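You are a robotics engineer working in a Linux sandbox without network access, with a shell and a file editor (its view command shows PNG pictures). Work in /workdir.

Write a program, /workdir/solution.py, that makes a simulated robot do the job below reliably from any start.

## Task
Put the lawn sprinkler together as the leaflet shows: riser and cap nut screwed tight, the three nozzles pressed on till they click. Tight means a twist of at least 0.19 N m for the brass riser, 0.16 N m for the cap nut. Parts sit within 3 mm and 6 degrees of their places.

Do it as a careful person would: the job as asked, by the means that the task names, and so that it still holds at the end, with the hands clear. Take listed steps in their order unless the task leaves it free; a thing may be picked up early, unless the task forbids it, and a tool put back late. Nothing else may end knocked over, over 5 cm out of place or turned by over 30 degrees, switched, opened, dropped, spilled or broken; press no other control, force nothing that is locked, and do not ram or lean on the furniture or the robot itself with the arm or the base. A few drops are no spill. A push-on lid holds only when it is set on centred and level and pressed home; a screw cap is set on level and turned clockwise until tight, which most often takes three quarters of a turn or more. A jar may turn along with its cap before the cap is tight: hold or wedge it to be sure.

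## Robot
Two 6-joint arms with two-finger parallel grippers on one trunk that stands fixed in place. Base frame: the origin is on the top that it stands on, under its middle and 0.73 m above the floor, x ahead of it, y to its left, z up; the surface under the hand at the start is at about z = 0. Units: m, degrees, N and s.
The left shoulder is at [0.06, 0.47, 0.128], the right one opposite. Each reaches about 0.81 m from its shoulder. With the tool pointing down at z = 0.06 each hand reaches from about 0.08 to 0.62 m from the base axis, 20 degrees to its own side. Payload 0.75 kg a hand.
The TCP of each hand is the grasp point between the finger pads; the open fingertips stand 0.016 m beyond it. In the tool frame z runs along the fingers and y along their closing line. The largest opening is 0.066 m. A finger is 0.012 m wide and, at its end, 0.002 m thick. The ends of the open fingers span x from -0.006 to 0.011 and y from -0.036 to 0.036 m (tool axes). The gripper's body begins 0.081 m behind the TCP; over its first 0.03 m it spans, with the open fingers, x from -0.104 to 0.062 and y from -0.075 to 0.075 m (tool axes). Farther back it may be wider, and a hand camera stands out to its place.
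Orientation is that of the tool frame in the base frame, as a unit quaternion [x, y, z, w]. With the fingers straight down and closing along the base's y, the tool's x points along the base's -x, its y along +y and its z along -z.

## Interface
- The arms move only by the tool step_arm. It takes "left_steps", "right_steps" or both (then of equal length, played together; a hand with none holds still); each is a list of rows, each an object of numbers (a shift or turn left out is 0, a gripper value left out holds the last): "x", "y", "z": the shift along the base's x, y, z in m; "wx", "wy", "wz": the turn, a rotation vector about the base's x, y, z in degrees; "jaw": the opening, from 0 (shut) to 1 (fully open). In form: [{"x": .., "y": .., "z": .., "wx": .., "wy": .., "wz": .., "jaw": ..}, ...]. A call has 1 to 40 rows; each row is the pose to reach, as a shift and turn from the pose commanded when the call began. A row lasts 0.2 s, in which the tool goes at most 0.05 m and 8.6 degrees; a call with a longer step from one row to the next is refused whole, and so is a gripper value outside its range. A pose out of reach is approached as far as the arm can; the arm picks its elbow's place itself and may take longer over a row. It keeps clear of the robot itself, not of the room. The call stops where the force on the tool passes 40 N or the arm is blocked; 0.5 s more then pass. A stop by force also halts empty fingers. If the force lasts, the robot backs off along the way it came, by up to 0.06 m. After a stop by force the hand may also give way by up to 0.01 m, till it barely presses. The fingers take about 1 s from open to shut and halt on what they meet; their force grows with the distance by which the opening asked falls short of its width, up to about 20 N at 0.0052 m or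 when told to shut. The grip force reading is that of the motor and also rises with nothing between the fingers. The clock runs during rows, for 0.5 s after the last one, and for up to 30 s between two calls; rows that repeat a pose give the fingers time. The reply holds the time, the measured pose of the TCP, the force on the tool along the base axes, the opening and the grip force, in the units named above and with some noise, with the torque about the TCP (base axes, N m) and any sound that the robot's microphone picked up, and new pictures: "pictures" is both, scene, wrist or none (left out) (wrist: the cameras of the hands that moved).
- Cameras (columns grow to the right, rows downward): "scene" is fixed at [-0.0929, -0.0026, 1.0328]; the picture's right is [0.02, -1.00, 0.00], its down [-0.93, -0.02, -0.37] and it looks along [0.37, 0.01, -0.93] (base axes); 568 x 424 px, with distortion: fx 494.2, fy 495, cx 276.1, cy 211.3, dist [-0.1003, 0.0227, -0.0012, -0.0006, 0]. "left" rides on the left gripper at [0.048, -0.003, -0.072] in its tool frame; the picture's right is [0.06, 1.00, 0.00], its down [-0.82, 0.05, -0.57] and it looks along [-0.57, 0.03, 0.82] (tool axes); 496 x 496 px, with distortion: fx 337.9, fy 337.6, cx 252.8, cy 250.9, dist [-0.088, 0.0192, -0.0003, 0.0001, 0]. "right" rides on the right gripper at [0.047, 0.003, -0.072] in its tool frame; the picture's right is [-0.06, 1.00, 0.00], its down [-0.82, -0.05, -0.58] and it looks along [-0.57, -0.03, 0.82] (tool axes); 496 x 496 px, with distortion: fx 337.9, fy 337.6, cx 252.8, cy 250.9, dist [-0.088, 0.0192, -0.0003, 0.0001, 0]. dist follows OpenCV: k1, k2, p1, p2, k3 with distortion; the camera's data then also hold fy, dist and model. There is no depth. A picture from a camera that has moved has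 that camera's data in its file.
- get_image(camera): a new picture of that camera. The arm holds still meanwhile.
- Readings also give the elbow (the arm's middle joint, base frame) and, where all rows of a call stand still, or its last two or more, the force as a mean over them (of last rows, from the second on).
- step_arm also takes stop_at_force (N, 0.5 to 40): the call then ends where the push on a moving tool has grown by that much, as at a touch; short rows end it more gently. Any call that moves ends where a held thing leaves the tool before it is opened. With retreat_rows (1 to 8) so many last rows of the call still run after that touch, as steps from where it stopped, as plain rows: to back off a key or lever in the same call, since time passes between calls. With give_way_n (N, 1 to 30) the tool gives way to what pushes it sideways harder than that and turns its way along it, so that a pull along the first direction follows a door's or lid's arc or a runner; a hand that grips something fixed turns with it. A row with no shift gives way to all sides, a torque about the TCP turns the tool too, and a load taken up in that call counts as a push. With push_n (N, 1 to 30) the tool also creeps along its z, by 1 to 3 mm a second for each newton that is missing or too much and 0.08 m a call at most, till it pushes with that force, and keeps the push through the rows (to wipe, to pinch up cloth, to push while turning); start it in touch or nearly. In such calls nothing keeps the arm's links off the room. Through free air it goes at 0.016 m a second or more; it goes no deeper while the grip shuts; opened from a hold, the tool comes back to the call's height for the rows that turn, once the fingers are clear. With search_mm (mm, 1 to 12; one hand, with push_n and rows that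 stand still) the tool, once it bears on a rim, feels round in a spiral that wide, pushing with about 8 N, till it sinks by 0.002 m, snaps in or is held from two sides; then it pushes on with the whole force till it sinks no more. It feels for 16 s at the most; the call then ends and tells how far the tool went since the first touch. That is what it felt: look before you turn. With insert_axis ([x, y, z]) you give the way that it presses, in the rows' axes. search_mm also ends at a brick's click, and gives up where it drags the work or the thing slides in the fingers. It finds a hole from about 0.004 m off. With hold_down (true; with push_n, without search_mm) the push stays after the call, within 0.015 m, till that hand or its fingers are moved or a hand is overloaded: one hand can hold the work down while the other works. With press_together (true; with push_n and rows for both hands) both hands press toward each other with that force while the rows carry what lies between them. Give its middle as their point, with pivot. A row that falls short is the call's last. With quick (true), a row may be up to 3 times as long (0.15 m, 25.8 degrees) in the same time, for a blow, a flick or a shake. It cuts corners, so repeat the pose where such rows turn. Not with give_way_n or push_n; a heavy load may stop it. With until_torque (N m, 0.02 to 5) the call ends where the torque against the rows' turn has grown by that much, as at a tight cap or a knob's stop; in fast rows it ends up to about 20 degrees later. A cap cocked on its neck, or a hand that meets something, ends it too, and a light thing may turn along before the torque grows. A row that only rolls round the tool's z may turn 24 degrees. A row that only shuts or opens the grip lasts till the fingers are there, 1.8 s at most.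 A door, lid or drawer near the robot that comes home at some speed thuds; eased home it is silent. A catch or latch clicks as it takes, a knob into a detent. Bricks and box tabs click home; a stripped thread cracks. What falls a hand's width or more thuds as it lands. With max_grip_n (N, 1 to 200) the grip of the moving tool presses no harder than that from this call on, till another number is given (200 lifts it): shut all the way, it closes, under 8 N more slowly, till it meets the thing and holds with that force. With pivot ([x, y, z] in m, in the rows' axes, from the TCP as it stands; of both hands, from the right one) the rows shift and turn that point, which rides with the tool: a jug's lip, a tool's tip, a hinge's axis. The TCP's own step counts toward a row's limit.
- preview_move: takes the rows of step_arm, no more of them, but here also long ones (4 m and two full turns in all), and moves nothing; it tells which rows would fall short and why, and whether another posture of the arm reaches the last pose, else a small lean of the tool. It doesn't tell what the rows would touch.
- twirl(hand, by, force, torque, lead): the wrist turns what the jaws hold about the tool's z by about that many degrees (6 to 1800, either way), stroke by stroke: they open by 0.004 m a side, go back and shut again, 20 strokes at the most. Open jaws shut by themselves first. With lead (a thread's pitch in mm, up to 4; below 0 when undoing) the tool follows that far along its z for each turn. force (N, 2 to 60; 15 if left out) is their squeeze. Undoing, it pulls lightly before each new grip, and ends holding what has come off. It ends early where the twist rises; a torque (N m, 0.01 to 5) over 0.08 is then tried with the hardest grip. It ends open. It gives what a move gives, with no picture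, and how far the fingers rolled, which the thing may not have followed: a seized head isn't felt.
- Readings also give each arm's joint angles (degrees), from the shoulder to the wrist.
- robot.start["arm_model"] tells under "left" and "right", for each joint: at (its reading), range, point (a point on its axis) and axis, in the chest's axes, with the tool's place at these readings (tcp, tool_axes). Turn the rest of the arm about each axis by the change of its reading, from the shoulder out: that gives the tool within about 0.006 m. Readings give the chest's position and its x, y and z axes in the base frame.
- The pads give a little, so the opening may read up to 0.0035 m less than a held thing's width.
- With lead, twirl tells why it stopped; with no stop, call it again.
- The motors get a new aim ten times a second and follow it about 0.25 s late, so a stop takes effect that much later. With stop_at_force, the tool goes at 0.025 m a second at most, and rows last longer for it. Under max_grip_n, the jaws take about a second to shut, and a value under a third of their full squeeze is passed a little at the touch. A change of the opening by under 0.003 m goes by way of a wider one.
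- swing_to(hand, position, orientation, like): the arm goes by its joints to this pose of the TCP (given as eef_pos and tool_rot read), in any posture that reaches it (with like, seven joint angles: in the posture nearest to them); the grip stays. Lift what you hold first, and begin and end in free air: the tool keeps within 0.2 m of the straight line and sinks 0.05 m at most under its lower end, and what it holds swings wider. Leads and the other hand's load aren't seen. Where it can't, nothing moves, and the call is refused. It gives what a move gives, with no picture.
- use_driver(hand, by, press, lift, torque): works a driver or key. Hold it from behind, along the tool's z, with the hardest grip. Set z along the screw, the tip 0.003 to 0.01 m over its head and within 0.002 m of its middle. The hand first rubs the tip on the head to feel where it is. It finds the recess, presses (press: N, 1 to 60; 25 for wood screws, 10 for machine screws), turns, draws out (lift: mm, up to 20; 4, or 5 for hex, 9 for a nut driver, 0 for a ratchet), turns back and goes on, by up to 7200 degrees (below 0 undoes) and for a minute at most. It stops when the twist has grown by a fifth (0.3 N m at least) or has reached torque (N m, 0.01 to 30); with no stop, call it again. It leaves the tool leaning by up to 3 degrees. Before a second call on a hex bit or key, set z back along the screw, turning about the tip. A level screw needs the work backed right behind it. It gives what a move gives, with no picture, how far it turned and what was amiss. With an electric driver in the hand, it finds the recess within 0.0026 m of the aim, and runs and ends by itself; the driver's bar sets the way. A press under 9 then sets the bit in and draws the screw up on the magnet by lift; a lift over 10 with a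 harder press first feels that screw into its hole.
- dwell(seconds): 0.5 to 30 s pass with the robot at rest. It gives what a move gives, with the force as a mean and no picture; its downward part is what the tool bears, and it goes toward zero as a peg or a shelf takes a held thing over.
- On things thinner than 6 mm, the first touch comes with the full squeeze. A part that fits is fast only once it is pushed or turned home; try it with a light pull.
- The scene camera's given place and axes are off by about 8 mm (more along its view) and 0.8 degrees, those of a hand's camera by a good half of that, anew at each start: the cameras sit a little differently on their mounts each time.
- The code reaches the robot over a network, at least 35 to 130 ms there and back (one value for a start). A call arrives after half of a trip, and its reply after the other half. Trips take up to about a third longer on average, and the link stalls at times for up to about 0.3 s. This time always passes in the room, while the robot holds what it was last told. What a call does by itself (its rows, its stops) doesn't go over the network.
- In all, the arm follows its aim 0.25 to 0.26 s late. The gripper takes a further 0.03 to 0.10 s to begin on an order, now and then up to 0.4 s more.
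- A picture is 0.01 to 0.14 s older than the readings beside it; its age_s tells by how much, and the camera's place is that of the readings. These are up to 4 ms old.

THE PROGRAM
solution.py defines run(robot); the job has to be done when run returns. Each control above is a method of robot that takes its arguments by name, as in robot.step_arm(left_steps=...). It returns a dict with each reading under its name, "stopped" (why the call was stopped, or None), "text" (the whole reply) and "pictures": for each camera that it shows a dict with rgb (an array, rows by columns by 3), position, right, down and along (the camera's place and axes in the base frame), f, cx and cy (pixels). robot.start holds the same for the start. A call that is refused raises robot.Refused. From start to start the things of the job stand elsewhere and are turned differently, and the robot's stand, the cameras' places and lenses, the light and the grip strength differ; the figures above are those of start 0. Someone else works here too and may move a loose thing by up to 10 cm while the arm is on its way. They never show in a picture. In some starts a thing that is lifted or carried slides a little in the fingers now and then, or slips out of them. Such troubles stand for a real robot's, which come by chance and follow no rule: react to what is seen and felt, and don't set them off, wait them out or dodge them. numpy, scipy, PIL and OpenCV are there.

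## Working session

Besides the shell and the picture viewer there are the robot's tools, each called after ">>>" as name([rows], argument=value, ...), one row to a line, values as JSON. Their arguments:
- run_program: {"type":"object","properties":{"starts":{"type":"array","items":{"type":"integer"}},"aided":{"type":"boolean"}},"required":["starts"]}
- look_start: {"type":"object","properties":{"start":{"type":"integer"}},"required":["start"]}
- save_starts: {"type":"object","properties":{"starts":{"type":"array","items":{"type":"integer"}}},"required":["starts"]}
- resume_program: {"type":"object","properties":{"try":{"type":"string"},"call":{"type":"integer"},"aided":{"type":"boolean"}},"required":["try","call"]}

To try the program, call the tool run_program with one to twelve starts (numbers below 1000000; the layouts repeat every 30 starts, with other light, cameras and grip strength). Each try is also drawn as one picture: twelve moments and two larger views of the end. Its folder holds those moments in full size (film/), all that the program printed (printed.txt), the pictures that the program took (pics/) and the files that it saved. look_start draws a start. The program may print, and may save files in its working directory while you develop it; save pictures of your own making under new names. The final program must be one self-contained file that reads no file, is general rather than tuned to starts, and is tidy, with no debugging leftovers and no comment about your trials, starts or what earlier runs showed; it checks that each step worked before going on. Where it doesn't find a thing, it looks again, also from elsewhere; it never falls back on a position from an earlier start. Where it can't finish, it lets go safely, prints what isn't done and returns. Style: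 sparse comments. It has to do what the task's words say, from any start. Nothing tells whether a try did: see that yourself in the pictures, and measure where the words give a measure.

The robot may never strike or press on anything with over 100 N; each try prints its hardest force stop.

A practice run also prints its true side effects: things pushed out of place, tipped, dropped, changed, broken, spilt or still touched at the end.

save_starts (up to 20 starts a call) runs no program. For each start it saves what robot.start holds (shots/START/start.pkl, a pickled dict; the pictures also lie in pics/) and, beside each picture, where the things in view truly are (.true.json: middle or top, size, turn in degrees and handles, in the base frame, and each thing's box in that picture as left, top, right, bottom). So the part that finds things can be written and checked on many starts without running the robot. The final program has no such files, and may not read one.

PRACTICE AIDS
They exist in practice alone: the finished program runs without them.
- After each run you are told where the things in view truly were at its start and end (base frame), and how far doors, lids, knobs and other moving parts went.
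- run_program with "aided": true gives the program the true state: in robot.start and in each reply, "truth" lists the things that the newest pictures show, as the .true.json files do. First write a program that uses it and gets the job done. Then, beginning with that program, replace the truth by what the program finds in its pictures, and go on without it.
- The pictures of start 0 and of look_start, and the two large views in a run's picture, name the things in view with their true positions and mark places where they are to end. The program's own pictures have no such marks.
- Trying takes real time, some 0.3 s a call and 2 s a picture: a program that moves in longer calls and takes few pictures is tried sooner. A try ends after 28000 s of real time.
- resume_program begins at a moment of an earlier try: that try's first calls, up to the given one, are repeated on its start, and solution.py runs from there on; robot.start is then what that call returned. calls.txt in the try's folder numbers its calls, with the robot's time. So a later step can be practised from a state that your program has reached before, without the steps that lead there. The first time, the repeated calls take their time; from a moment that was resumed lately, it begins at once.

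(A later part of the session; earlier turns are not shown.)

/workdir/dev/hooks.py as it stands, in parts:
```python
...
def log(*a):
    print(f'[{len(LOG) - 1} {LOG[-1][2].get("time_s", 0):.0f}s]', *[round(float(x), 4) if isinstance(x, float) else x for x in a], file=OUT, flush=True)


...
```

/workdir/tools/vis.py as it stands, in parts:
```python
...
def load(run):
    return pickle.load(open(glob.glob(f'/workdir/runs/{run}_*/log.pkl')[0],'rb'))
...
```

```bash
cd /workdir && cat dev/offline.py && cat > /tmp/calls.py <<'EOF'
import pickle, sys, numpy as np
np.set_printoptions(precision=2, suppress=True, linewidth=220)
L = pickle.load(open(sys.argv[1] + '/log.pkl', 'rb'))
name = sys.argv[4] if len(sys.argv) > 4 else None
for i in range(int(sys.argv[2]), int(sys.argv[3]) + 1):
    n, kw, r = L[i]
    side = 'left' if kw and ('left_steps' in kw or kw.get('hand') == 'left') else 'right'
    rows = kw.get(side + '_steps') if kw else None
    last = rows[-1] if rows else {}
    tr = [t for t in r.get('truth') or [] if name and name in t['name']]
    print(i, n[:5], side[0], len(rows or []), 'cmd', np.array([last.get(k, 0) * (1e3 if len(k) == 1 else 1) for k in ('x', 'y', 'z', 'wx', 'wy', 'wz')]), 'jaw %.2f' % rows[0]['jaw'] if rows and 'jaw' in rows[0] else '',
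          'pos', np.array(r[side + '_eef_pos']) * 1e3, 'w %.1f' % (r[side + '_grip_width'] * 1e3), 'F', r[side + '_ft_force'], 'T', r[side + '_ft_torque'], r['stopped'] or '', [l for l in r['text'].split('\n') if l.startswith('heard')] or '', [(t['centre'], t['tilt']) for t in tr] or '')
EOF
python3 /tmp/calls.py runs/023_start330 353 369 nut; echo; python3 /tmp/calls.py runs/023_start330 420 434 nut; echo; python3 /tmp/calls.py runs/023_start330 534 546 nut
```

```text
import pickle,glob,sys,os,json,time
import numpy as np
np.set_printoptions(precision=4, suppress=True, linewidth=170)
for f in sorted(glob.glob('/workdir/src/*.py')): exec(compile(open(f).read(),f,'exec'))
def loadrun(run,start): return pickle.load(open(glob.glob(f'/workdir/runs/{run}_start{start}/log.pkl')[0],'rb'))
class Fake:
    def __init__(s,start): s.start=start
def replay_views(L,arms=None):
    arms=arms or {h:Arm(Fake(L[0][2]),h) for h in SHOULDER}; out=[]
    for n,kw,r in L[1:]:
        if 'left_eef_pos' in r:
            for h,a in arms.items(): a.q=read_joints(h,r); a.width=r[h+'_grip_width']
        for c,p in (r.get('pictures') or {}).items():
            if c in arms: v=View(arms[c],p); v.truth=r.get('truth'); out.append(v)
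    return arms,out
def grid(ims,cols,f='/workdir/view/a.png'):
    ims=list(ims)
    while len(ims)%cols: ims.append(ims[0]*0)
    cv2.imwrite(f,np.vstack([np.hstack(ims[i:i+cols]) for i in range(0,len(ims),cols)]))
def bgr(v): return np.clip((v.rgb[:,:,::-1]/255.)**0.7*255,0,255).astype(np.uint8)
def draw(v,items,sc=2,crop=None,text=None):
    im=cv2.resize(bgr(v),None,fx=sc,fy=sc,interpolation=cv2.INTER_CUBIC); U=[]
    for part,T in items:
        eye=apply(inv(T),v.eye); X,t,o=part.edges(eye,norm(eye)/338*4); uv=v.pixels(apply(T,X)); U.append(uv)
        for q,k in zip(uv,o): cv2.circle(im,tuple(np.round(((q+.5)*sc-.5)*16).astype(int)),16,(0,255,0) if k else (255,0,255),-1,cv2.LINE_AA,4)
    if crop:
        uv=np.clip(U[0],0,495); c=(uv.min(0)+uv.max(0))/2; r=np.ptp(uv,axis=0).max()/2+14
        im=cv2.resize(cv2.getRectSubPix(im,(int(r*2*sc),int(r*2*sc)),tuple(c*sc)),(crop,crop),interpolation=cv2.INTER_AREA)
    if text: cv2.putText(im,text,(3,13),0,0.42,(0,255,255),1)
    return im
353 step_ r 1 cmd [ -3.36   2.23 -24.79  -2.42   1.56   0.43]  pos [364.1  27.  153.1] w 27.8 F [-1.8, -4.7, -0.6] T [0.18, -0.17, -0.06]   [([0.363, 0.03, 0.143], 1)]
354 step_ r 1 cmd [ 0.36  2.49 -2.74  0.26 -0.17  0.06]  pos [363.3  29.6 149.4] w 27.8 F [1.3, 2.2, 3.1] T [-0.2, 0.14, 0.0]   [([0.362, 0.032, 0.139], 1)]
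355 step_ r 1 cmd [ 1.32 -2.88 -0.67 -0.46  0.29 -0.23]  pos [362.7  28.9 148. ] w 27.8 F [-0.3, 0.3, 0.5] T [0.29, -0.05, -0.05]   [([0.361, 0.031, 0.138], 1)]
356 step_ r 1 cmd [ 1.99  0.78  0.65  0.44 -0.28 -0.15]  pos [364.1  26.8 146.4] w 27.8 F [-4.4, -7.2, -0.8] T [-0.25, 0.05, 0.04]   [([0.363, 0.029, 0.136], 2)]
357 step_ r 1 cmd [-2.14  3.53  3.75  0.48 -0.31  0.36]  pos [363.3  28.3 146.9] w 27.8 F [-7.8, -11.7, -3.4] T [-0.08, 0.18, 0.02]   [([0.362, 0.031, 0.137], 1)]
358 step_ r 1 cmd [ 0.04  0.13  2.48  0.03 -0.02  0.03]  pos [363.   29.6 149.2] w 27.8 F [-7.3, -12.1, -5.5] T [0.28, -0.07, -0.03]   [([0.361, 0.032, 0.139], 1)]
359 step_ r 1 cmd [ 1.65 -1.14 -0.01 -0.03  0.02 -0.19]  pos [363.   30.  150.1] w 27.8 F [-8.6, -13.8, -4.4] T [0.18, -0.12, -0.01]   [([0.362, 0.033, 0.14], 1)]
360 step_ r 1 cmd [ 1.01 -1.42 -5.65 -0.17  0.11 -0.21]  pos [365.1  30.  147.5] w 27.8 F [3.1, 4.9, 3.7] T [-0.21, 0.1, 0.01]   [([0.364, 0.033, 0.137], 1)]
361 step_ r 1 cmd [-0.23 -0.5  -5.19 -0.11  0.07 -0.06]  pos [365.   29.7 142.6] w 27.8 F [1.5, 1.7, 3.1] T [0.02, 0.13, -0.02]   [([0.363, 0.032, 0.132], 0)]
362 step_ r 1 cmd [-0.5  -0.78 -1.8  -0.23  0.15 -0.  ]  pos [364.9  29.6 142.2] w 27.8 F [2.7, 4.9, 5.2] T [0.05, 0.2, 0.06]   [([0.363, 0.032, 0.132], 0)]
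363 step_ r 1 cmd [0. 0. 0. 0. 0. 0.]  pos [364.9  29.6 142.2] w 27.8 F [2.7, 5.3, 5.1] T [-0.06, 0.24, 0.09]   [([0.363, 0.032, 0.132], 0)]
364 step_ r 1 cmd [ 0.66  4.17 37.22  3.74 -2.29  0.22]  pos [364.9  29.6 143.2] w 27.8 F [4.9, 8.1, -4.4] T [-0.06, 0.11, 0.03]   [([0.363, 0.032, 0.133], 0)]
365 step_ r 1 cmd [ -0.67  -1.07 -23.92  -2.14   1.45  -0.05]  pos [365.3  30.8 152.9] w 27.8 F [3.1, 4.6, 4.2] T [-0.22, 0.05, 0.04]   [([0.364, 0.033, 0.143], 2)]
366 step_ r 1 cmd [ 0.16  0.83  9.78  1.29 -0.81 -0.  ]  pos [365.7  31.3 153.8] w 27.8 F [2.8, 4.0, 0.5] T [-0.25, 0.01, 0.01]   [([0.364, 0.034, 0.144], 2)]
367 step_ r 1 cmd [0. 0. 0. 0. 0. 0.] jaw 0.69 pos [365.9  31.8 154.2] w 45.8 F [3.7, 5.4, -0.5] T [0.04, 0.1, -0.02]  ['heard: thud'] [([0.385, 0.128, 0.023], 0)]
368 step_ r 4 cmd [ -9.7  -14.35  49.14   1.24  -0.82   0.31]  pos [357.9  19.7 196.5] w 45.8 F [4.3, 6.7, -3.6] T [0.23, -0.12, -0.03]   [([0.385, 0.128, 0.023], 0)]
369 step_ r 1 cmd [0. 0. 0. 0. 0. 0.]  pos [357.9  19.6 196.9] w 45.8 F [4.2, 7.0, -3.1] T [0.21, -0.14, 0.01]   [([0.385, 0.128, 0.023], 0)]

420 step_ l 1 cmd [-1.12  1.65 -0.16  0.47  0.32 -0.01]  pos [358.5  24.4 139.8] w 27.8 F [14.1, -21.0, 1.6] T [0.08, -0.06, 0.02]   [([0.362, 0.033, 0.135], 0)]
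421 step_ l 1 cmd [ 3.23  0.26  3.84 -0.45 -0.31  0.3 ]  pos [359.5  26.  144.5] w 27.8 F [-1.4, 2.2, -5.6] T [-0.16, -0.19, 0.03]   [([0.363, 0.034, 0.14], 0)]
422 step_ l 1 cmd [ -0.16  -3.88 -13.81   0.97   0.67  -0.25]  pos [360.5  24.4 144.3] w 27.8 F [-8.1, 11.8, -2.9] T [0.02, 0.11, -0.01]   [([0.364, 0.032, 0.14], 1)]
423 step_ l 1 cmd [-0.55 -0.99 -1.29  0.21  0.14 -0.11]  pos [359.8  22.9 142.9] w 27.8 F [-5.0, 8.6, -0.6] T [0.13, 0.18, -0.04]   [([0.363, 0.031, 0.138], 1)]
424 step_ l 1 cmd [-0.22  0.85 -7.14  0.43  0.29  0.05]  pos [360.2  23.3 137. ] w 28.2 F [1.5, 0.0, 4.9] T [0.18, 0.21, 0.0]   [([0.363, 0.031, 0.133], 0)]
425 step_ l 1 cmd [-0.11 -0.08 -1.13  0.01  0.01 -0.01]  pos [360.1  23.5 136.3] w 27.8 F [3.4, -4.1, 9.5] T [0.19, 0.33, -0.02]   [([0.363, 0.032, 0.132], 0)]
426 step_ l 1 cmd [-0.09 -0.11 -1.93  0.01  0.01 -0.01]  pos [360.1  23.5 136.3] w 28.2 F [6.9, -8.4, 13.4] T [0.35, 0.38, -0.04]   [([0.363, 0.032, 0.132], 0)]
427 step_ l 1 cmd [-0.16 -0.12 -2.86  0.02  0.01 -0.01]  pos [360.1  23.5 136.2] w 28.2 F [5.4, -6.5, 14.8] T [0.41, 0.4, -0.06]   [([0.363, 0.032, 0.132], 0)]
428 step_ l 1 cmd [0. 0. 0. 0. 0. 0.]  pos [360.2  23.4 136.2] w 28.2 F [5.8, -6.2, 14.9] T [0.38, 0.36, 0.01]   [([0.363, 0.032, 0.132], 0)]
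429 step_ l 1 cmd [ 1.66 -0.83 33.61 -2.97 -1.87  0.2 ]  pos [359.8  23.5 137.1] w 28.2 F [-15.3, 23.6, -26.1] T [-0.35, -0.11, -0.02]   [([0.363, 0.032, 0.132], 0)]
430 step_ l 1 cmd [ -1.31   1.33 -19.77   2.21   1.51   0.03]  pos [360.4  20.1 144.2] w 28.2 F [-3.4, 5.4, 0.0] T [-0.22, -0.04, -0.02]   [([0.363, 0.028, 0.14], 1)]
431 step_ l 1 cmd [ 0.44 -3.17  7.24 -0.81 -0.43 -0.04]  pos [360.2  19.1 147.3] w 28.2 F [-10.4, 15.2, -5.2] T [-0.18, -0.23, 0.01]   [([0.363, 0.027, 0.143], 1)]
432 step_ l 1 cmd [0. 0. 0. 0. 0. 0.] jaw 0.69 pos [359.7  18.1 147.4] w 46.1 F [-4.7, 7.4, -2.2] T [0.0, 0.08, -0.05]  ['heard: thud'] [([0.382, -0.074, 0.023], 0)]
433 step_ l 4 cmd [-0.54  0.05 36.3   0.32  0.16 -0.32]  pos [359.1  18.9 185.4] w 46.1 F [-11.6, 17.4, -6.9] T [-0.18, -0.1, 0.01]   [([0.382, -0.074, 0.023], 0)]
434 step_ l 1 cmd [0. 0. 0. 0. 0. 0.]  pos [359.1  18.9 185.5] w 46.1 F [-11.3, 16.3, -6.6] T [-0.23, -0.09, 0.0]   [([0.382, -0.074, 0.023], 0)]

534 step_ l 1 cmd [-0.76 -2.46  4.76 -0.48 -0.33 -0.22]  pos [359.3  25.1 146.2] w 29.1 F [-8.9, 12.6, -6.1] T [-0.26, -0.1, -0.01]   [([0.362, 0.034, 0.139], 2)]
535 step_ l 1 cmd [-0.54 -0.65 -6.53  0.08  0.06 -0.05]  pos [359.4  23.7 142.3] w 29.1 F [6.1, -7.5, 4.0] T [0.13, 0.21, -0.02]   [([0.362, 0.032, 0.136], 1)]
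536 step_ l 1 cmd [-0.24  0.36  9.12 -1.57 -1.07  0.05]  pos [359.4  23.6 138.9] w 29.1 F [13.6, -19.4, 3.6] T [0.37, 0.14, 0.03]   [([0.362, 0.032, 0.132], 0)]
537 step_ l 1 cmd [ 0.14 -0.09 -2.29  0.    0.    0.02]  pos [359.4  23.6 138.9] w 29.1 F [12.1, -16.4, 5.7] T [0.36, 0.2, -0.02]   [([0.362, 0.032, 0.132], 0)]
538 step_ l 1 cmd [ 0.03 -0.07 -2.48  0.02  0.02  0.01]  pos [359.4  23.6 138.9] w 29.1 F [11.5, -15.3, 6.4] T [0.37, 0.21, 0.04]   [([0.362, 0.032, 0.132], 0)]
539 step_ l 1 cmd [ 0.06 -0.06 -3.98  0.03  0.03  0.02]  pos [359.3  23.7 138.9] w 29.1 F [10.4, -14.7, 7.8] T [0.33, 0.21, -0.01]   [([0.362, 0.032, 0.132], 0)]
540 step_ l 1 cmd [0. 0. 0. 0. 0. 0.]  pos [359.3  23.7 139. ] w 29.1 F [9.7, -14.8, 7.0] T [0.32, 0.21, 0.03]   [([0.362, 0.032, 0.132], 0)]
541 step_ l 1 cmd [ 1.76 -1.14 25.08 -2.63 -1.6   0.27]  pos [359.3  23.5 141.8] w 29.1 F [4.5, -3.8, -6.4] T [-0.13, -0.07, 0.01]   [([0.362, 0.032, 0.135], 0)]
542 step_ l 1 cmd [ -0.77   0.95 -17.77   1.81   1.21  -0.01]  pos [359.2  23.5 149.4] w 29.1 F [-7.7, 12.4, -4.6] T [-0.24, -0.08, 0.0]   [([0.362, 0.032, 0.142], 1)]
543 step_ l 1 cmd [-0.26  0.18  7.54 -0.68 -0.31  0.01]  pos [358.5  23.9 149.9] w 29.1 F [-4.8, 6.1, -5.7] T [-0.19, -0.21, 0.04]   [([0.361, 0.032, 0.143], 1)]
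544 step_ l 1 cmd [0. 0. 0. 0. 0. 0.] jaw 0.69 pos [359.1  22.7 149. ] w 46.1 F [11.9, -16.2, 4.4] T [0.3, 0.07, 0.0]   [([0.362, 0.032, 0.132], 0)]
545 step_ l 4 cmd [-0.35  0.79 32.95  0.5   0.3  -0.26]  pos [358.4  23.8 192.1] w 46.1 F [-11.2, 15.9, -6.9] T [-0.24, -0.07, -0.06]   [([0.362, 0.032, 0.132], 0)]
546 step_ l 1 cmd [0. 0. 0. 0. 0. 0.]  pos [358.5  23.8 192.2] w 46.1 F [-10.2, 16.8, -6.4] T [-0.26, -0.06, -0.02]   [([0.362, 0.032, 0.132], 0)]
```

```bash
cd /workdir && ls runs | tr '\n' ' '; cat dev/exp11.py | head -60; cat dev/exp10.py
```

```text
002_start1 004_start0 005_start0 006_start0 007_start0 007_start7 007_start9 008_start0 008_start2 008_start7 008_start9 009_start16 009_start7 010_start0 010_start7 011_start7 012_start7 013_start7 014_start18 014_start7 015_start7 016_start7 017_start7 018_start7 019_start7 020_start7 021_start300 021_start301 021_start302 021_start303 021_start304 021_start305 021_start308 021_start310 021_start311 021_start313 021_start314 021_start323 022_start1 023_start307 023_start316 023_start330 def relax(arm):
    arm.steer([arm.q + arm.sag])

def run(robot):
    job = Job(robot); job.robot = robot; restore(job, '/workdir/runs/019_start7/state_nut_tight.pkl'); arm = job.arms[1]
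    arm.synchronise()
    v = arm.look(); job.tell(NUT, FOOT); p = job.sight(v)
    nut = job.bench.fitted[-1]; nut.pose = upright(nut.pose, p + UP * .1)
    T, s = fit([v], NUT, nut.pose, (1, 1, 2, .3, .3, 1), fine=(10, 6, 4, 2)); job.note('fitted', v, NUT, T, s, nut.pose)
    goal = upright(nut.pose, p + UP * .1) @ grip_frame(NUT, 0, True); goal = spun(goal, -bearing((inv(arm.tool()) @ goal)[:3, 0]) )
    goal = pose(goal[:3, 3] + UP * .001, upright(arm.tool() @ pose(R=DOWN), p)[:3, :3] @ DOWN)
    arm.approach(goal, UP * TIP); arm.grip(0); show(arm, 'grip')
    for stroke in range(4):
        aim = arm.aim
        st = arm.roll(135 - aim[5], 5, until_torque=.1); show(arm, 'rolled')
        truth(robot, arm, 'cap nut', 'sprinkler foot', 'three-arm rotor')
        if st:
            aim[5] = arm.q[5] + arm.sag[5] + .3; arm.steer([aim])
            for k in range(8):
                t = arm.twist(); show(arm, 'twist %.3f' % t)
                if t > .29: break
                arm.roll(1.5)
            truth(robot, arm, 'cap nut', 'sprinkler foot', 'three-arm rotor')
            if t > .29: break
        arm.grip(.042); arm.roll(-135 - arm.aim[5], 22); arm.grip(0); show(arm, 'grip')
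    relax(arm); arm.grip(.046); arm.line(backed(arm.tool(), .05))
    checkpoint(job, 'nut_tight')
    v = arm.look(); job.sight(v); job.spigot(v, 0)
    rotor = [t for t in job.bench.fitted if t.part is ROTOR][0]
    for k in sorted(range(3), key=lambda k: norm(apply(rotor.pose, SPIGOTS[k]) - arm.base)):
        place = pose(apply(rotor.pose, SPIGOTS[k]) + UP * .0127)
        arm = job.fetch(NOZZLE, place, .0093)
        checkpoint(job, 'nozzle_over%d' % k)
        job.seat(arm, lambda v: job.spigot(v, k) + UP * .0127, .0093, .0075)
        goal, tip = arm.tool(), job.hold[:3, 3]
        for push in range(7):
            n = len(LOG)
            st = arm.steer([arm.aim + np.linalg.solve(jacobian(arm.q, tip), [0, 0, -.003, 0, 0, 0])]); show(arm, 'push')
            if st or 'click' in arm.reply['text']: break
        log({k: v for k, v in arm.reply.items() if not k.startswith(('left', 'right', 'chest', 'text', 'truth'))})
        v = arm.look(); job.tell(NOZZLE, ROTOR, FOOT); job.inspect(arm, v)
        relax(arm); t = job.release(arm, .04); job.bench.fitted.append(t); v = arm.look(); job.tell(NOZZLE, ROTOR, FOOT)
        checkpoint(job, 'nozzle%d' % k)

LIMIT = 600
def pull(arm):
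    aim, z = arm.aim, arm.tool()[2, 3]
    arm.line(raised(arm.tool(), .006), touching=True); show(arm, 'pull')
    rise = arm.tool()[2, 3] - z
    return rise

def relax(arm):
    arm.steer([arm.q + arm.sag])

def run(robot):
    job = Job(robot); job.robot = robot; restore(job, '/workdir/runs/017_start7/state_nut_over.pkl'); arm = job.arms[1]
    z = .1075
    job.load = None; arm.synchronise(); job.arms[0].synchronise()
    job.bench.loose.append(Thing(NUT, pose([.284, -.189, .012])))
    arm = job.fetch(NUT, raised(job.bench.fitted[0].pose, z), .1106 - z, (0,))
    arm.line(raised(arm.tool(), -.008)); log('free pull', pull(arm))
    job.seat(arm, lambda v: job.sight(v) + UP * z, .1106 - z, .0035)
    log('rise', pull(arm)); relax(arm); show(arm, 'relaxed')
    truth(robot, arm, 'cap nut', 'sprinkler foot')
    checkpoint(job, 'nut_on')
    for stroke in range(8):
        aim = arm.aim
        st = arm.roll(135 - aim[5], 4, until_torque=.1); show(arm, 'rolled')
        truth(robot, arm, 'cap nut', 'sprinkler foot')
        if st:
            aim[5] = arm.q[5] + arm.sag[5] + .3; arm.steer([aim])
            for k in range(8):
                t = arm.twist(); show(arm, 'twist %.3f' % t)
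                if t > .27: break
                arm.roll(1.5)
            truth(robot, arm, 'cap nut', 'sprinkler foot')
            if t > .27: break
        log('twist', arm.twist())
        arm.grip(.042); arm.roll(-135 - arm.aim[5], 22); show(arm, 'back'); arm.grip(0); show(arm, 'grip')
    relax(arm)
    nut = job.release(arm, .04); job.bench.fitted.append(nut); truth(robot, arm, 'cap nut', 'sprinkler foot', 'three-arm rotor')
    checkpoint(job, 'nut_tight')

LIMIT = 500
```

```bash
cd /workdir && for r in 016 017 018; do echo == $r; ls runs/${r}_start7 | tr '\n' ' '; echo; grep -i "nut\|pull\|rise\|heard" runs/${r}_start7/out.txt 2>/dev/null | cut -c1-200 | tail -22; done
```

```text
== 016
calls.txt film film.png log.pkl out.txt pics printed.txt solution.py state_grip0.pkl 
[10]    TRUE [('brass riser', [0.364, -0.071, 0.083], [0.044, 0.123], -57.0, 0), ('sprinkler foot', [0.383, -0.071, 0.034], [0.012, 0.056], -90.0, 0)]
[16]    TRUE [('brass riser', [0.364, -0.071, 0.083], [0.044, 0.123], -107.0, 0), ('sprinkler foot', [0.383, -0.071, 0.034], [0.012, 0.056], -90.0, 0)]
[22]    TRUE [('brass riser', [0.364, -0.068, 0.083], [0.044, 0.123], -136.0, 0), ('sprinkler foot', [0.383, -0.069, 0.034], [0.012, 0.056], -92.0, 0)]
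[28]    TRUE [('brass riser', [0.369, -0.062, 0.083], [0.044, 0.123], -141.0, 0), ('sprinkler foot', [0.388, -0.064, 0.034], [0.012, 0.056], -97.0, 0)]
[29]    TRUE [('brass riser', [0.369, -0.062, 0.083], [0.044, 0.123], -141.0, 0), ('sprinkler foot', [0.388, -0.064, 0.034], [0.012, 0.056], -97.0, 0)]
== 017
calls.txt film film.png log.pkl notes.png out.txt pics printed.txt solution.py state_bush.pkl state_nut_over.pkl state_otor.pkl state_riser.pkl 
[7] fitted brass riser share 0.88 pos [364.89 -71.22  44.73] tilt 0.1 moved [-0.07 -0.33  1.13  0.13 -0.01  0.  ]
[7]    TRUE [('brass riser', [0.364, -0.071, 0.083], [0.044, 0.123], -125.0, 0), ('sprinkler foot', [0.383, -0.071, 0.034], [0.012, 0.056], -90.0, 0)]
[7] CHECKPOINT riser
[105] cap nut [(np.float64(2.0049189940372165), 'right', 0, 45, 60)]
[108] loose cap nut share 0.84 pos [ 284.43 -185.21   12.83] tilt 0.0 moved [ 0.36 -0.27  0.83  0.   -0.01  0.  ]
[116] held cap nut share 0.85 pos [ 283.37 -185.64   45.71] tilt 0.6 moved [-0.28 -0.42  0.81  0.17 -0.4  -0.  ]
[117] CHECKPOINT nut_over
[118] held cap nut share 0.82 pos [365.2  -72.54 154.74] tilt 0.3 moved [-0.68 -0.89  1.3   0.37 -0.2   0.  ]
[121] held cap nut share 0.89 pos [364.88 -70.71 139.9 ] tilt 1.0 moved [ 0.06  0.12 -0.23 -0.4   0.27 -0.  ]
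[132] held cap nut share 0.91 pos [364.51 -71.71 123.49] tilt 1.1 moved [-0.43 -0.72  0.03  0.12 -0.08  0.  ]
[132]    TRUE [('cap nut', [0.364, -0.071, 0.132], [0.121, 0.143], 32.0, 0), ('sprinkler foot', [0.383, -0.071, 0.034], [0.012, 0.056], -90.0, 0)]
[134] held cap nut share 0.87 pos [361.51 -74.67 129.02] tilt 1.8 moved [ 0.31  0.73 -1.71  0.01 -0.06  0.  ]
== 018
calls.txt film film.png log.pkl out.txt pics printed.txt solution.py 
[1] pull tcp [362.62 -74.09 163.62] q6 -6.4 F [-6.7, -9.3, -3.0] Tz 0.010 w 0.0 lag [-0.05  0.84 -1.48 -0.03  0.87 -0.16] sag [-0.12 -1.15 -0.85  0.49  0.13 -0.39] t 367.8 
[1] free pull 0.0002
<run_path>.Failure: the cap nut is not in the fingers
```

```bash
cd /workdir && python3 /tmp/calls.py runs/023_start307 350 360 nut; echo; python3 /tmp/calls.py runs/023_start316 350 360 nut; echo; python3 /tmp/calls.py runs/023_start330 508 518 nut; echo;  python3 /tmp/calls.py runs/023_start330 580 596 nut
```

```text
350 step_ r 1 cmd [ 0.14  0.18 -3.99  0.05 -0.04 -0.01]  pos [366.6 -70.3 143.6] w 27.9 F [3.7, 4.8, -1.8] T [0.21, -0.16, -0.04]   [([0.365, -0.07, 0.136], 0)]
351 step_ r 1 cmd [ 0.28 -0.05 -4.24  0.04 -0.02 -0.05]  pos [366.8 -70.5 141.7] w 27.9 F [8.7, 12.1, 1.7] T [-0.28, 0.15, -0.02]   [([0.365, -0.07, 0.134], 0)]
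352 step_ r 1 cmd [ 0.05  0.06 -3.89  0.04 -0.03  0.08]  pos [367.  -70.5 139.8] w 27.9 F [11.2, 13.6, 5.1] T [-0.35, 0.32, -0.04]   [([0.365, -0.07, 0.132], 0)]
353 step_ r 1 cmd [  0.28   0.63 -13.16  -1.32   1.12   0.08]  pos [367.  -70.5 139.8] w 27.9 F [6.4, 9.5, 13.6] T [-0.3, 0.37, 0.01]   [([0.365, -0.07, 0.132], 0)]
354 step_ r 1 cmd [0. 0. 0. 0. 0. 0.]  pos [367.  -70.5 139.8] w 27.9 F [7.2, 8.0, 12.4] T [-0.28, 0.33, -0.03]   [([0.365, -0.07, 0.132], 0)]
355 step_ r 1 cmd [ 1.69  1.47 32.8   3.3  -2.27  0.06]  pos [367.1 -70.5 140. ] w 27.9 F [4.3, 7.7, -5.7] T [0.03, -0.09, -0.03]   [([0.365, -0.07, 0.132], 0)]
356 step_ r 1 cmd [ -1.07  -1.45 -18.41  -1.87   1.53  -0.01]  pos [367.1 -69.6 149.2] w 27.9 F [-1.2, -0.8, 2.6] T [-0.1, -0.04, 0.0]   [([0.365, -0.069, 0.141], 1)]
357 step_ r 1 cmd [-0.16  0.75  9.28  1.08 -0.52  0.08]  pos [366.7 -70.1 148.8] w 27.9 F [-4.8, -5.1, -4.2] T [0.21, -0.27, -0.03]   [([0.365, -0.069, 0.141], 1)]
358 step_ r 1 cmd [0. 0. 0. 0. 0. 0.] jaw 0.69 pos [366.6 -69.9 146.4] w 45.9 F [-3.7, -2.8, -3.1] T [0.16, -0.24, 0.0]   [([0.365, -0.07, 0.132], 0)]
359 step_ r 4 cmd [-0.99 -1.26 31.5  -0.73  0.56  0.21]  pos [364.7 -71.9 187.8] w 45.9 F [-10.1, -12.4, -5.3] T [0.17, -0.25, -0.01]   [([0.365, -0.07, 0.132], 0)]
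360 step_ r 1 cmd [0. 0. 0. 0. 0. 0.]  pos [364.7 -71.9 187.9] w 45.9 F [-9.2, -12.6, -5.1] T [0.19, -0.26, -0.05]   [([0.365, -0.07, 0.132], 0)]

350 step_ r 1 cmd [ 0.2   0.19 -3.97  0.07 -0.06 -0.04]  pos [364.4 -63.1 145.5] w 29.0 F [10.7, 15.0, 1.9] T [-0.11, 0.22, 0.01]   [([0.365, -0.07, 0.137], 1)]
351 step_ r 1 cmd [ 0.17  0.03 -4.33  0.05 -0.04 -0.05]  pos [364.7 -63.  142.7] w 29.0 F [10.6, 13.4, 2.7] T [-0.11, 0.19, 0.04]   [([0.365, -0.07, 0.135], 1)]
352 step_ r 1 cmd [ 0.04  0.12 -4.04  0.06 -0.05 -0.03]  pos [364.5 -63.6 140. ] w 29.0 F [9.7, 14.1, 5.7] T [-0.35, 0.2, -0.02]   [([0.365, -0.07, 0.132], 0)]
353 step_ r 1 cmd [ 0.08  0.04 -3.14  0.05 -0.04 -0.03]  pos [364.4 -63.6 140. ] w 29.0 F [9.1, 12.8, 6.6] T [-0.34, 0.17, -0.05]   [([0.365, -0.07, 0.132], 0)]
354 step_ r 1 cmd [0. 0. 0. 0. 0. 0.]  pos [364.4 -63.6 140. ] w 29.0 F [8.1, 12.2, 5.7] T [-0.35, 0.17, -0.02]   [([0.365, -0.07, 0.132], 0)]
355 step_ r 1 cmd [ 1.2   2.58 21.97  1.63 -1.59  0.17]  pos [364.5 -63.6 141.1] w 29.0 F [2.8, 2.3, -6.7] T [0.34, -0.08, -0.02]   [([0.365, -0.07, 0.133], 0)]
356 step_ r 1 cmd [ -1.15  -1.67 -18.    -1.74   1.2    0.01]  pos [364.8 -63.6 149.1] w 29.0 F [-1.9, -2.8, 1.0] T [0.1, -0.13, -0.02]   [([0.366, -0.07, 0.141], 1)]
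357 step_ r 1 cmd [ 0.16 -0.19  8.08  0.61 -0.59  0.02]  pos [364.9 -63.7 149.1] w 29.0 F [1.6, 1.2, -1.8] T [0.12, -0.05, -0.01]   [([0.366, -0.07, 0.141], 1)]
358 step_ r 1 cmd [0. 0. 0. 0. 0. 0.] jaw 0.69 pos [365.  -63.7 149.3] w 45.8 F [1.6, 1.4, -2.9] T [0.19, -0.08, -0.01]   [([0.365, -0.07, 0.132], 0)]
359 step_ r 4 cmd [-2.37 -3.24 49.57  0.79 -0.63  0.2 ]  pos [363.4 -66.6 190.2] w 45.8 F [1.4, 2.5, -5.6] T [0.23, -0.08, -0.01]   [([0.365, -0.07, 0.132], 0)]
360 step_ r 1 cmd [0. 0. 0. 0. 0. 0.]  pos [363.5 -66.8 191.6] w 45.8 F [1.4, 1.7, -3.9] T [0.09, 0.04, 0.0]   [([0.365, -0.07, 0.132], 0)]

508 step_ l 1 cmd [ -0.49   0.72 -15.89   1.83   1.26  -0.01]  pos [359.   24.6 147.7] w 29.1 F [-0.5, 1.5, 0.4] T [-0.18, -0.06, -0.01]   [([0.362, 0.033, 0.141], 0)]
509 step_ l 1 cmd [ 0.96 -1.91 -1.18 -0.05 -0.03 -0.03]  pos [359.1  24.4 144.3] w 29.1 F [-10.7, 16.1, -4.9] T [-0.24, -0.1, 0.01]   [([0.362, 0.032, 0.138], 1)]
510 step_ l 1 cmd [ 1.27 -1.85  0.13 -0.55 -0.27  1.62]  pos [361.1  22.4 143.8] w 29.1 F [-11.1, 15.5, -6.0] T [-0.26, -0.06, -0.01]   [([0.364, 0.03, 0.138], 1)]
511 step_ l 1 cmd [-3.39  0.74 10.61 -0.89 -0.61 -0.24]  pos [359.9  22.4 141.1] w 29.1 F [14.9, -20.3, 2.2] T [0.21, 0.08, -0.03]   [([0.363, 0.031, 0.135], 1)]
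512 step_ l 1 cmd [-0.53  0.79 -4.04 -0.01 -0.    0.03]  pos [359.6  23.2 138.3] w 29.1 F [14.7, -19.4, 2.4] T [0.18, 0.21, 0.0]   [([0.363, 0.032, 0.132], 0)]
513 step_ l 1 cmd [ 0.12 -0.11 -2.4   0.    0.    0.02]  pos [359.6  23.3 138.3] w 29.1 F [13.5, -19.1, 4.7] T [0.24, 0.25, -0.03]   [([0.363, 0.032, 0.132], 0)]
514 step_ l 1 cmd [ 0.13 -0.05 -3.71  0.03  0.02  0.02]  pos [359.6  23.3 138.3] w 29.1 F [11.6, -16.9, 6.2] T [0.3, 0.27, -0.01]   [([0.363, 0.032, 0.132], 0)]
515 step_ l 1 cmd [0. 0. 0. 0. 0. 0.]  pos [359.6  23.3 138.3] w 29.1 F [11.4, -15.8, 5.7] T [0.28, 0.23, 0.0]   [([0.363, 0.032, 0.132], 0)]
516 step_ l 1 cmd [ 1.68 -1.46 21.41 -2.13 -1.2   0.09]  pos [360.4  22.2 149.3] w 29.1 F [3.5, -5.0, -4.4] T [0.03, 0.04, -0.01]   [([0.363, 0.03, 0.142], 1)]
517 step_ l 1 cmd [-0.19  0.34 -9.58  1.26  0.87 -0.  ]  pos [360.4  21.4 150.3] w 29.1 F [9.0, -13.7, 3.1] T [0.25, 0.05, 0.01]   [([0.363, 0.03, 0.143], 1)]
518 step_ l 3 cmd [ 0.24 -0.28 25.78  0.45  0.27 -0.21]  pos [359.6  22.3 181.6] w 29.1 F [-11.2, 17.0, -6.7] T [-0.25, -0.15, 0.0]   [([0.363, 0.031, 0.174], 1)]

580 step_ l 1 cmd [0. 0. 0. 0. 0. 0.]  pos [356.7  27.6 136.6] w 46.1 F [-0.3, 0.4, -1.6] T [-0.26, -0.04, -0.01]   [([0.362, 0.032, 0.129], 0)]
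581 step_ l 13 cmd [ -0.     0.     0.     0.96  -6.14 -90.04]  pos [357.1  27.  140.3] w 46.1 F [3.4, -4.7, 2.5] T [0.18, 0.0, -0.01]   [([0.362, 0.032, 0.129], 0)]
582 step_ l 1 cmd [ 0.47 -0.05 -9.28  0.71  0.49  0.05]  pos [356.8  27.3 138.2] w 46.1 F [1.9, -2.6, 4.0] T [0.15, 0.18, -0.04]   [([0.362, 0.032, 0.129], 0)]
583 step_ l 1 cmd [ 1.98  0.15 -1.36 -0.1  -0.07  0.19]  pos [357.4  27.8 133.7] w 46.1 F [-9.3, 12.9, -3.0] T [-0.11, 0.01, 0.04]   [([0.362, 0.032, 0.129], 0)]
584 step_ l 1 cmd [ 0.64 -0.93  0.07 -0.27 -0.18  0.01]  pos [359.5  26.9 133.5] w 46.1 F [-3.3, 5.8, 0.8] T [-0.04, -0.02, -0.01]   [([0.362, 0.032, 0.129], 0)]
585 step_ l 1 cmd [-2.61  0.8  -0.11  0.5   0.35 -0.2 ]  pos [358.5  27.9 132.7] w 46.1 F [-0.3, 1.6, -0.4] T [-0.25, -0.07, -0.03]   [([0.362, 0.032, 0.129], 0)]
586 step_ l 1 cmd [ 0.22 -2.3   0.1  -0.48 -0.33 -0.1 ]  pos [357.5  26.1 132.4] w 46.1 F [3.7, -4.1, 3.8] T [0.14, 0.17, -0.04]   [([0.362, 0.032, 0.129], 0)]
587 step_ l 1 cmd [ 1.53  3.27 -0.09  0.44  0.3   0.32]  pos [356.9  28.  132.5] w 46.1 F [-7.9, 9.5, -3.2] T [-0.22, -0.04, 0.03]   [([0.362, 0.032, 0.129], 0)]
588 step_ l 1 cmd [ 1.68 -2.13  0.14 -0.64 -0.44  0.04]  pos [359.2  26.8 132.6] w 46.1 F [-2.5, 2.7, 0.4] T [0.24, 0.04, 0.04]   [([0.362, 0.032, 0.129], 0)]
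589 step_ l 1 cmd [-2.92  0.54 -0.11  0.49  0.34 -0.24]  pos [358.9  26.3 132.7] w 46.1 F [3.2, -4.6, 2.2] T [-0.21, -0.03, 0.0]   [([0.362, 0.032, 0.129], 0)]
590 step_ l 1 cmd [-0.89  0.5  -0.04  0.21  0.15 -0.06]  pos [357.7  27.3 132.3] w 46.1 F [-1.4, 3.1, -0.7] T [-0.25, -0.05, -0.04]   [([0.362, 0.032, 0.129], 0)]
591 step_ l 1 cmd [ 1.09 -1.75  0.1  -0.49 -0.33  0.01]  pos [357.4  26.9 132.2] w 46.1 F [-6.5, 9.2, -2.3] T [0.04, 0.17, -0.02]   [([0.362, 0.032, 0.129], 0)]
592 step_ l 1 cmd [ 0.46 -0.19  0.02 -0.1  -0.07  0.03]  pos [357.3  26.8 132.4] w 46.1 F [-7.0, 10.6, -3.1] T [0.01, 0.1, 0.01]   [([0.362, 0.032, 0.129], 0)]
593 step_ l 1 cmd [ 1.79  0.73  0.02 -0.09 -0.06  0.2 ]  pos [358.   26.  134.1] w 46.1 F [-10.4, 14.6, -4.4] T [-0.21, -0.1, 0.02]   [([0.362, 0.032, 0.129], 0)]
594 step_ l 1 cmd [0. 0. 0. 0. 0. 0.] jaw 0.00 pos [357.6  25.3 132. ] w 27.8 F [-8.6, 11.0, 0.2] T [-0.31, -0.16, 0.01]   [([0.362, 0.032, 0.129], 0)]
595 step_ l 1 cmd [0. 0. 0. 0. 0. 0.]  pos [357.7  25.2 132. ] w 27.8 F [-7.1, 10.8, 0.2] T [-0.37, -0.25, 0.04]   [([0.362, 0.032, 0.129], 0)]
596 step_ l 1 cmd [-1.52 -1.82  7.16 -0.84 -0.54 -0.25]  pos [357.7  25.2 132. ] w 27.8 F [-3.8, 5.3, -0.4] T [-0.05, -0.3, 0.05]   [([0.362, 0.032, 0.129], 0)]
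```

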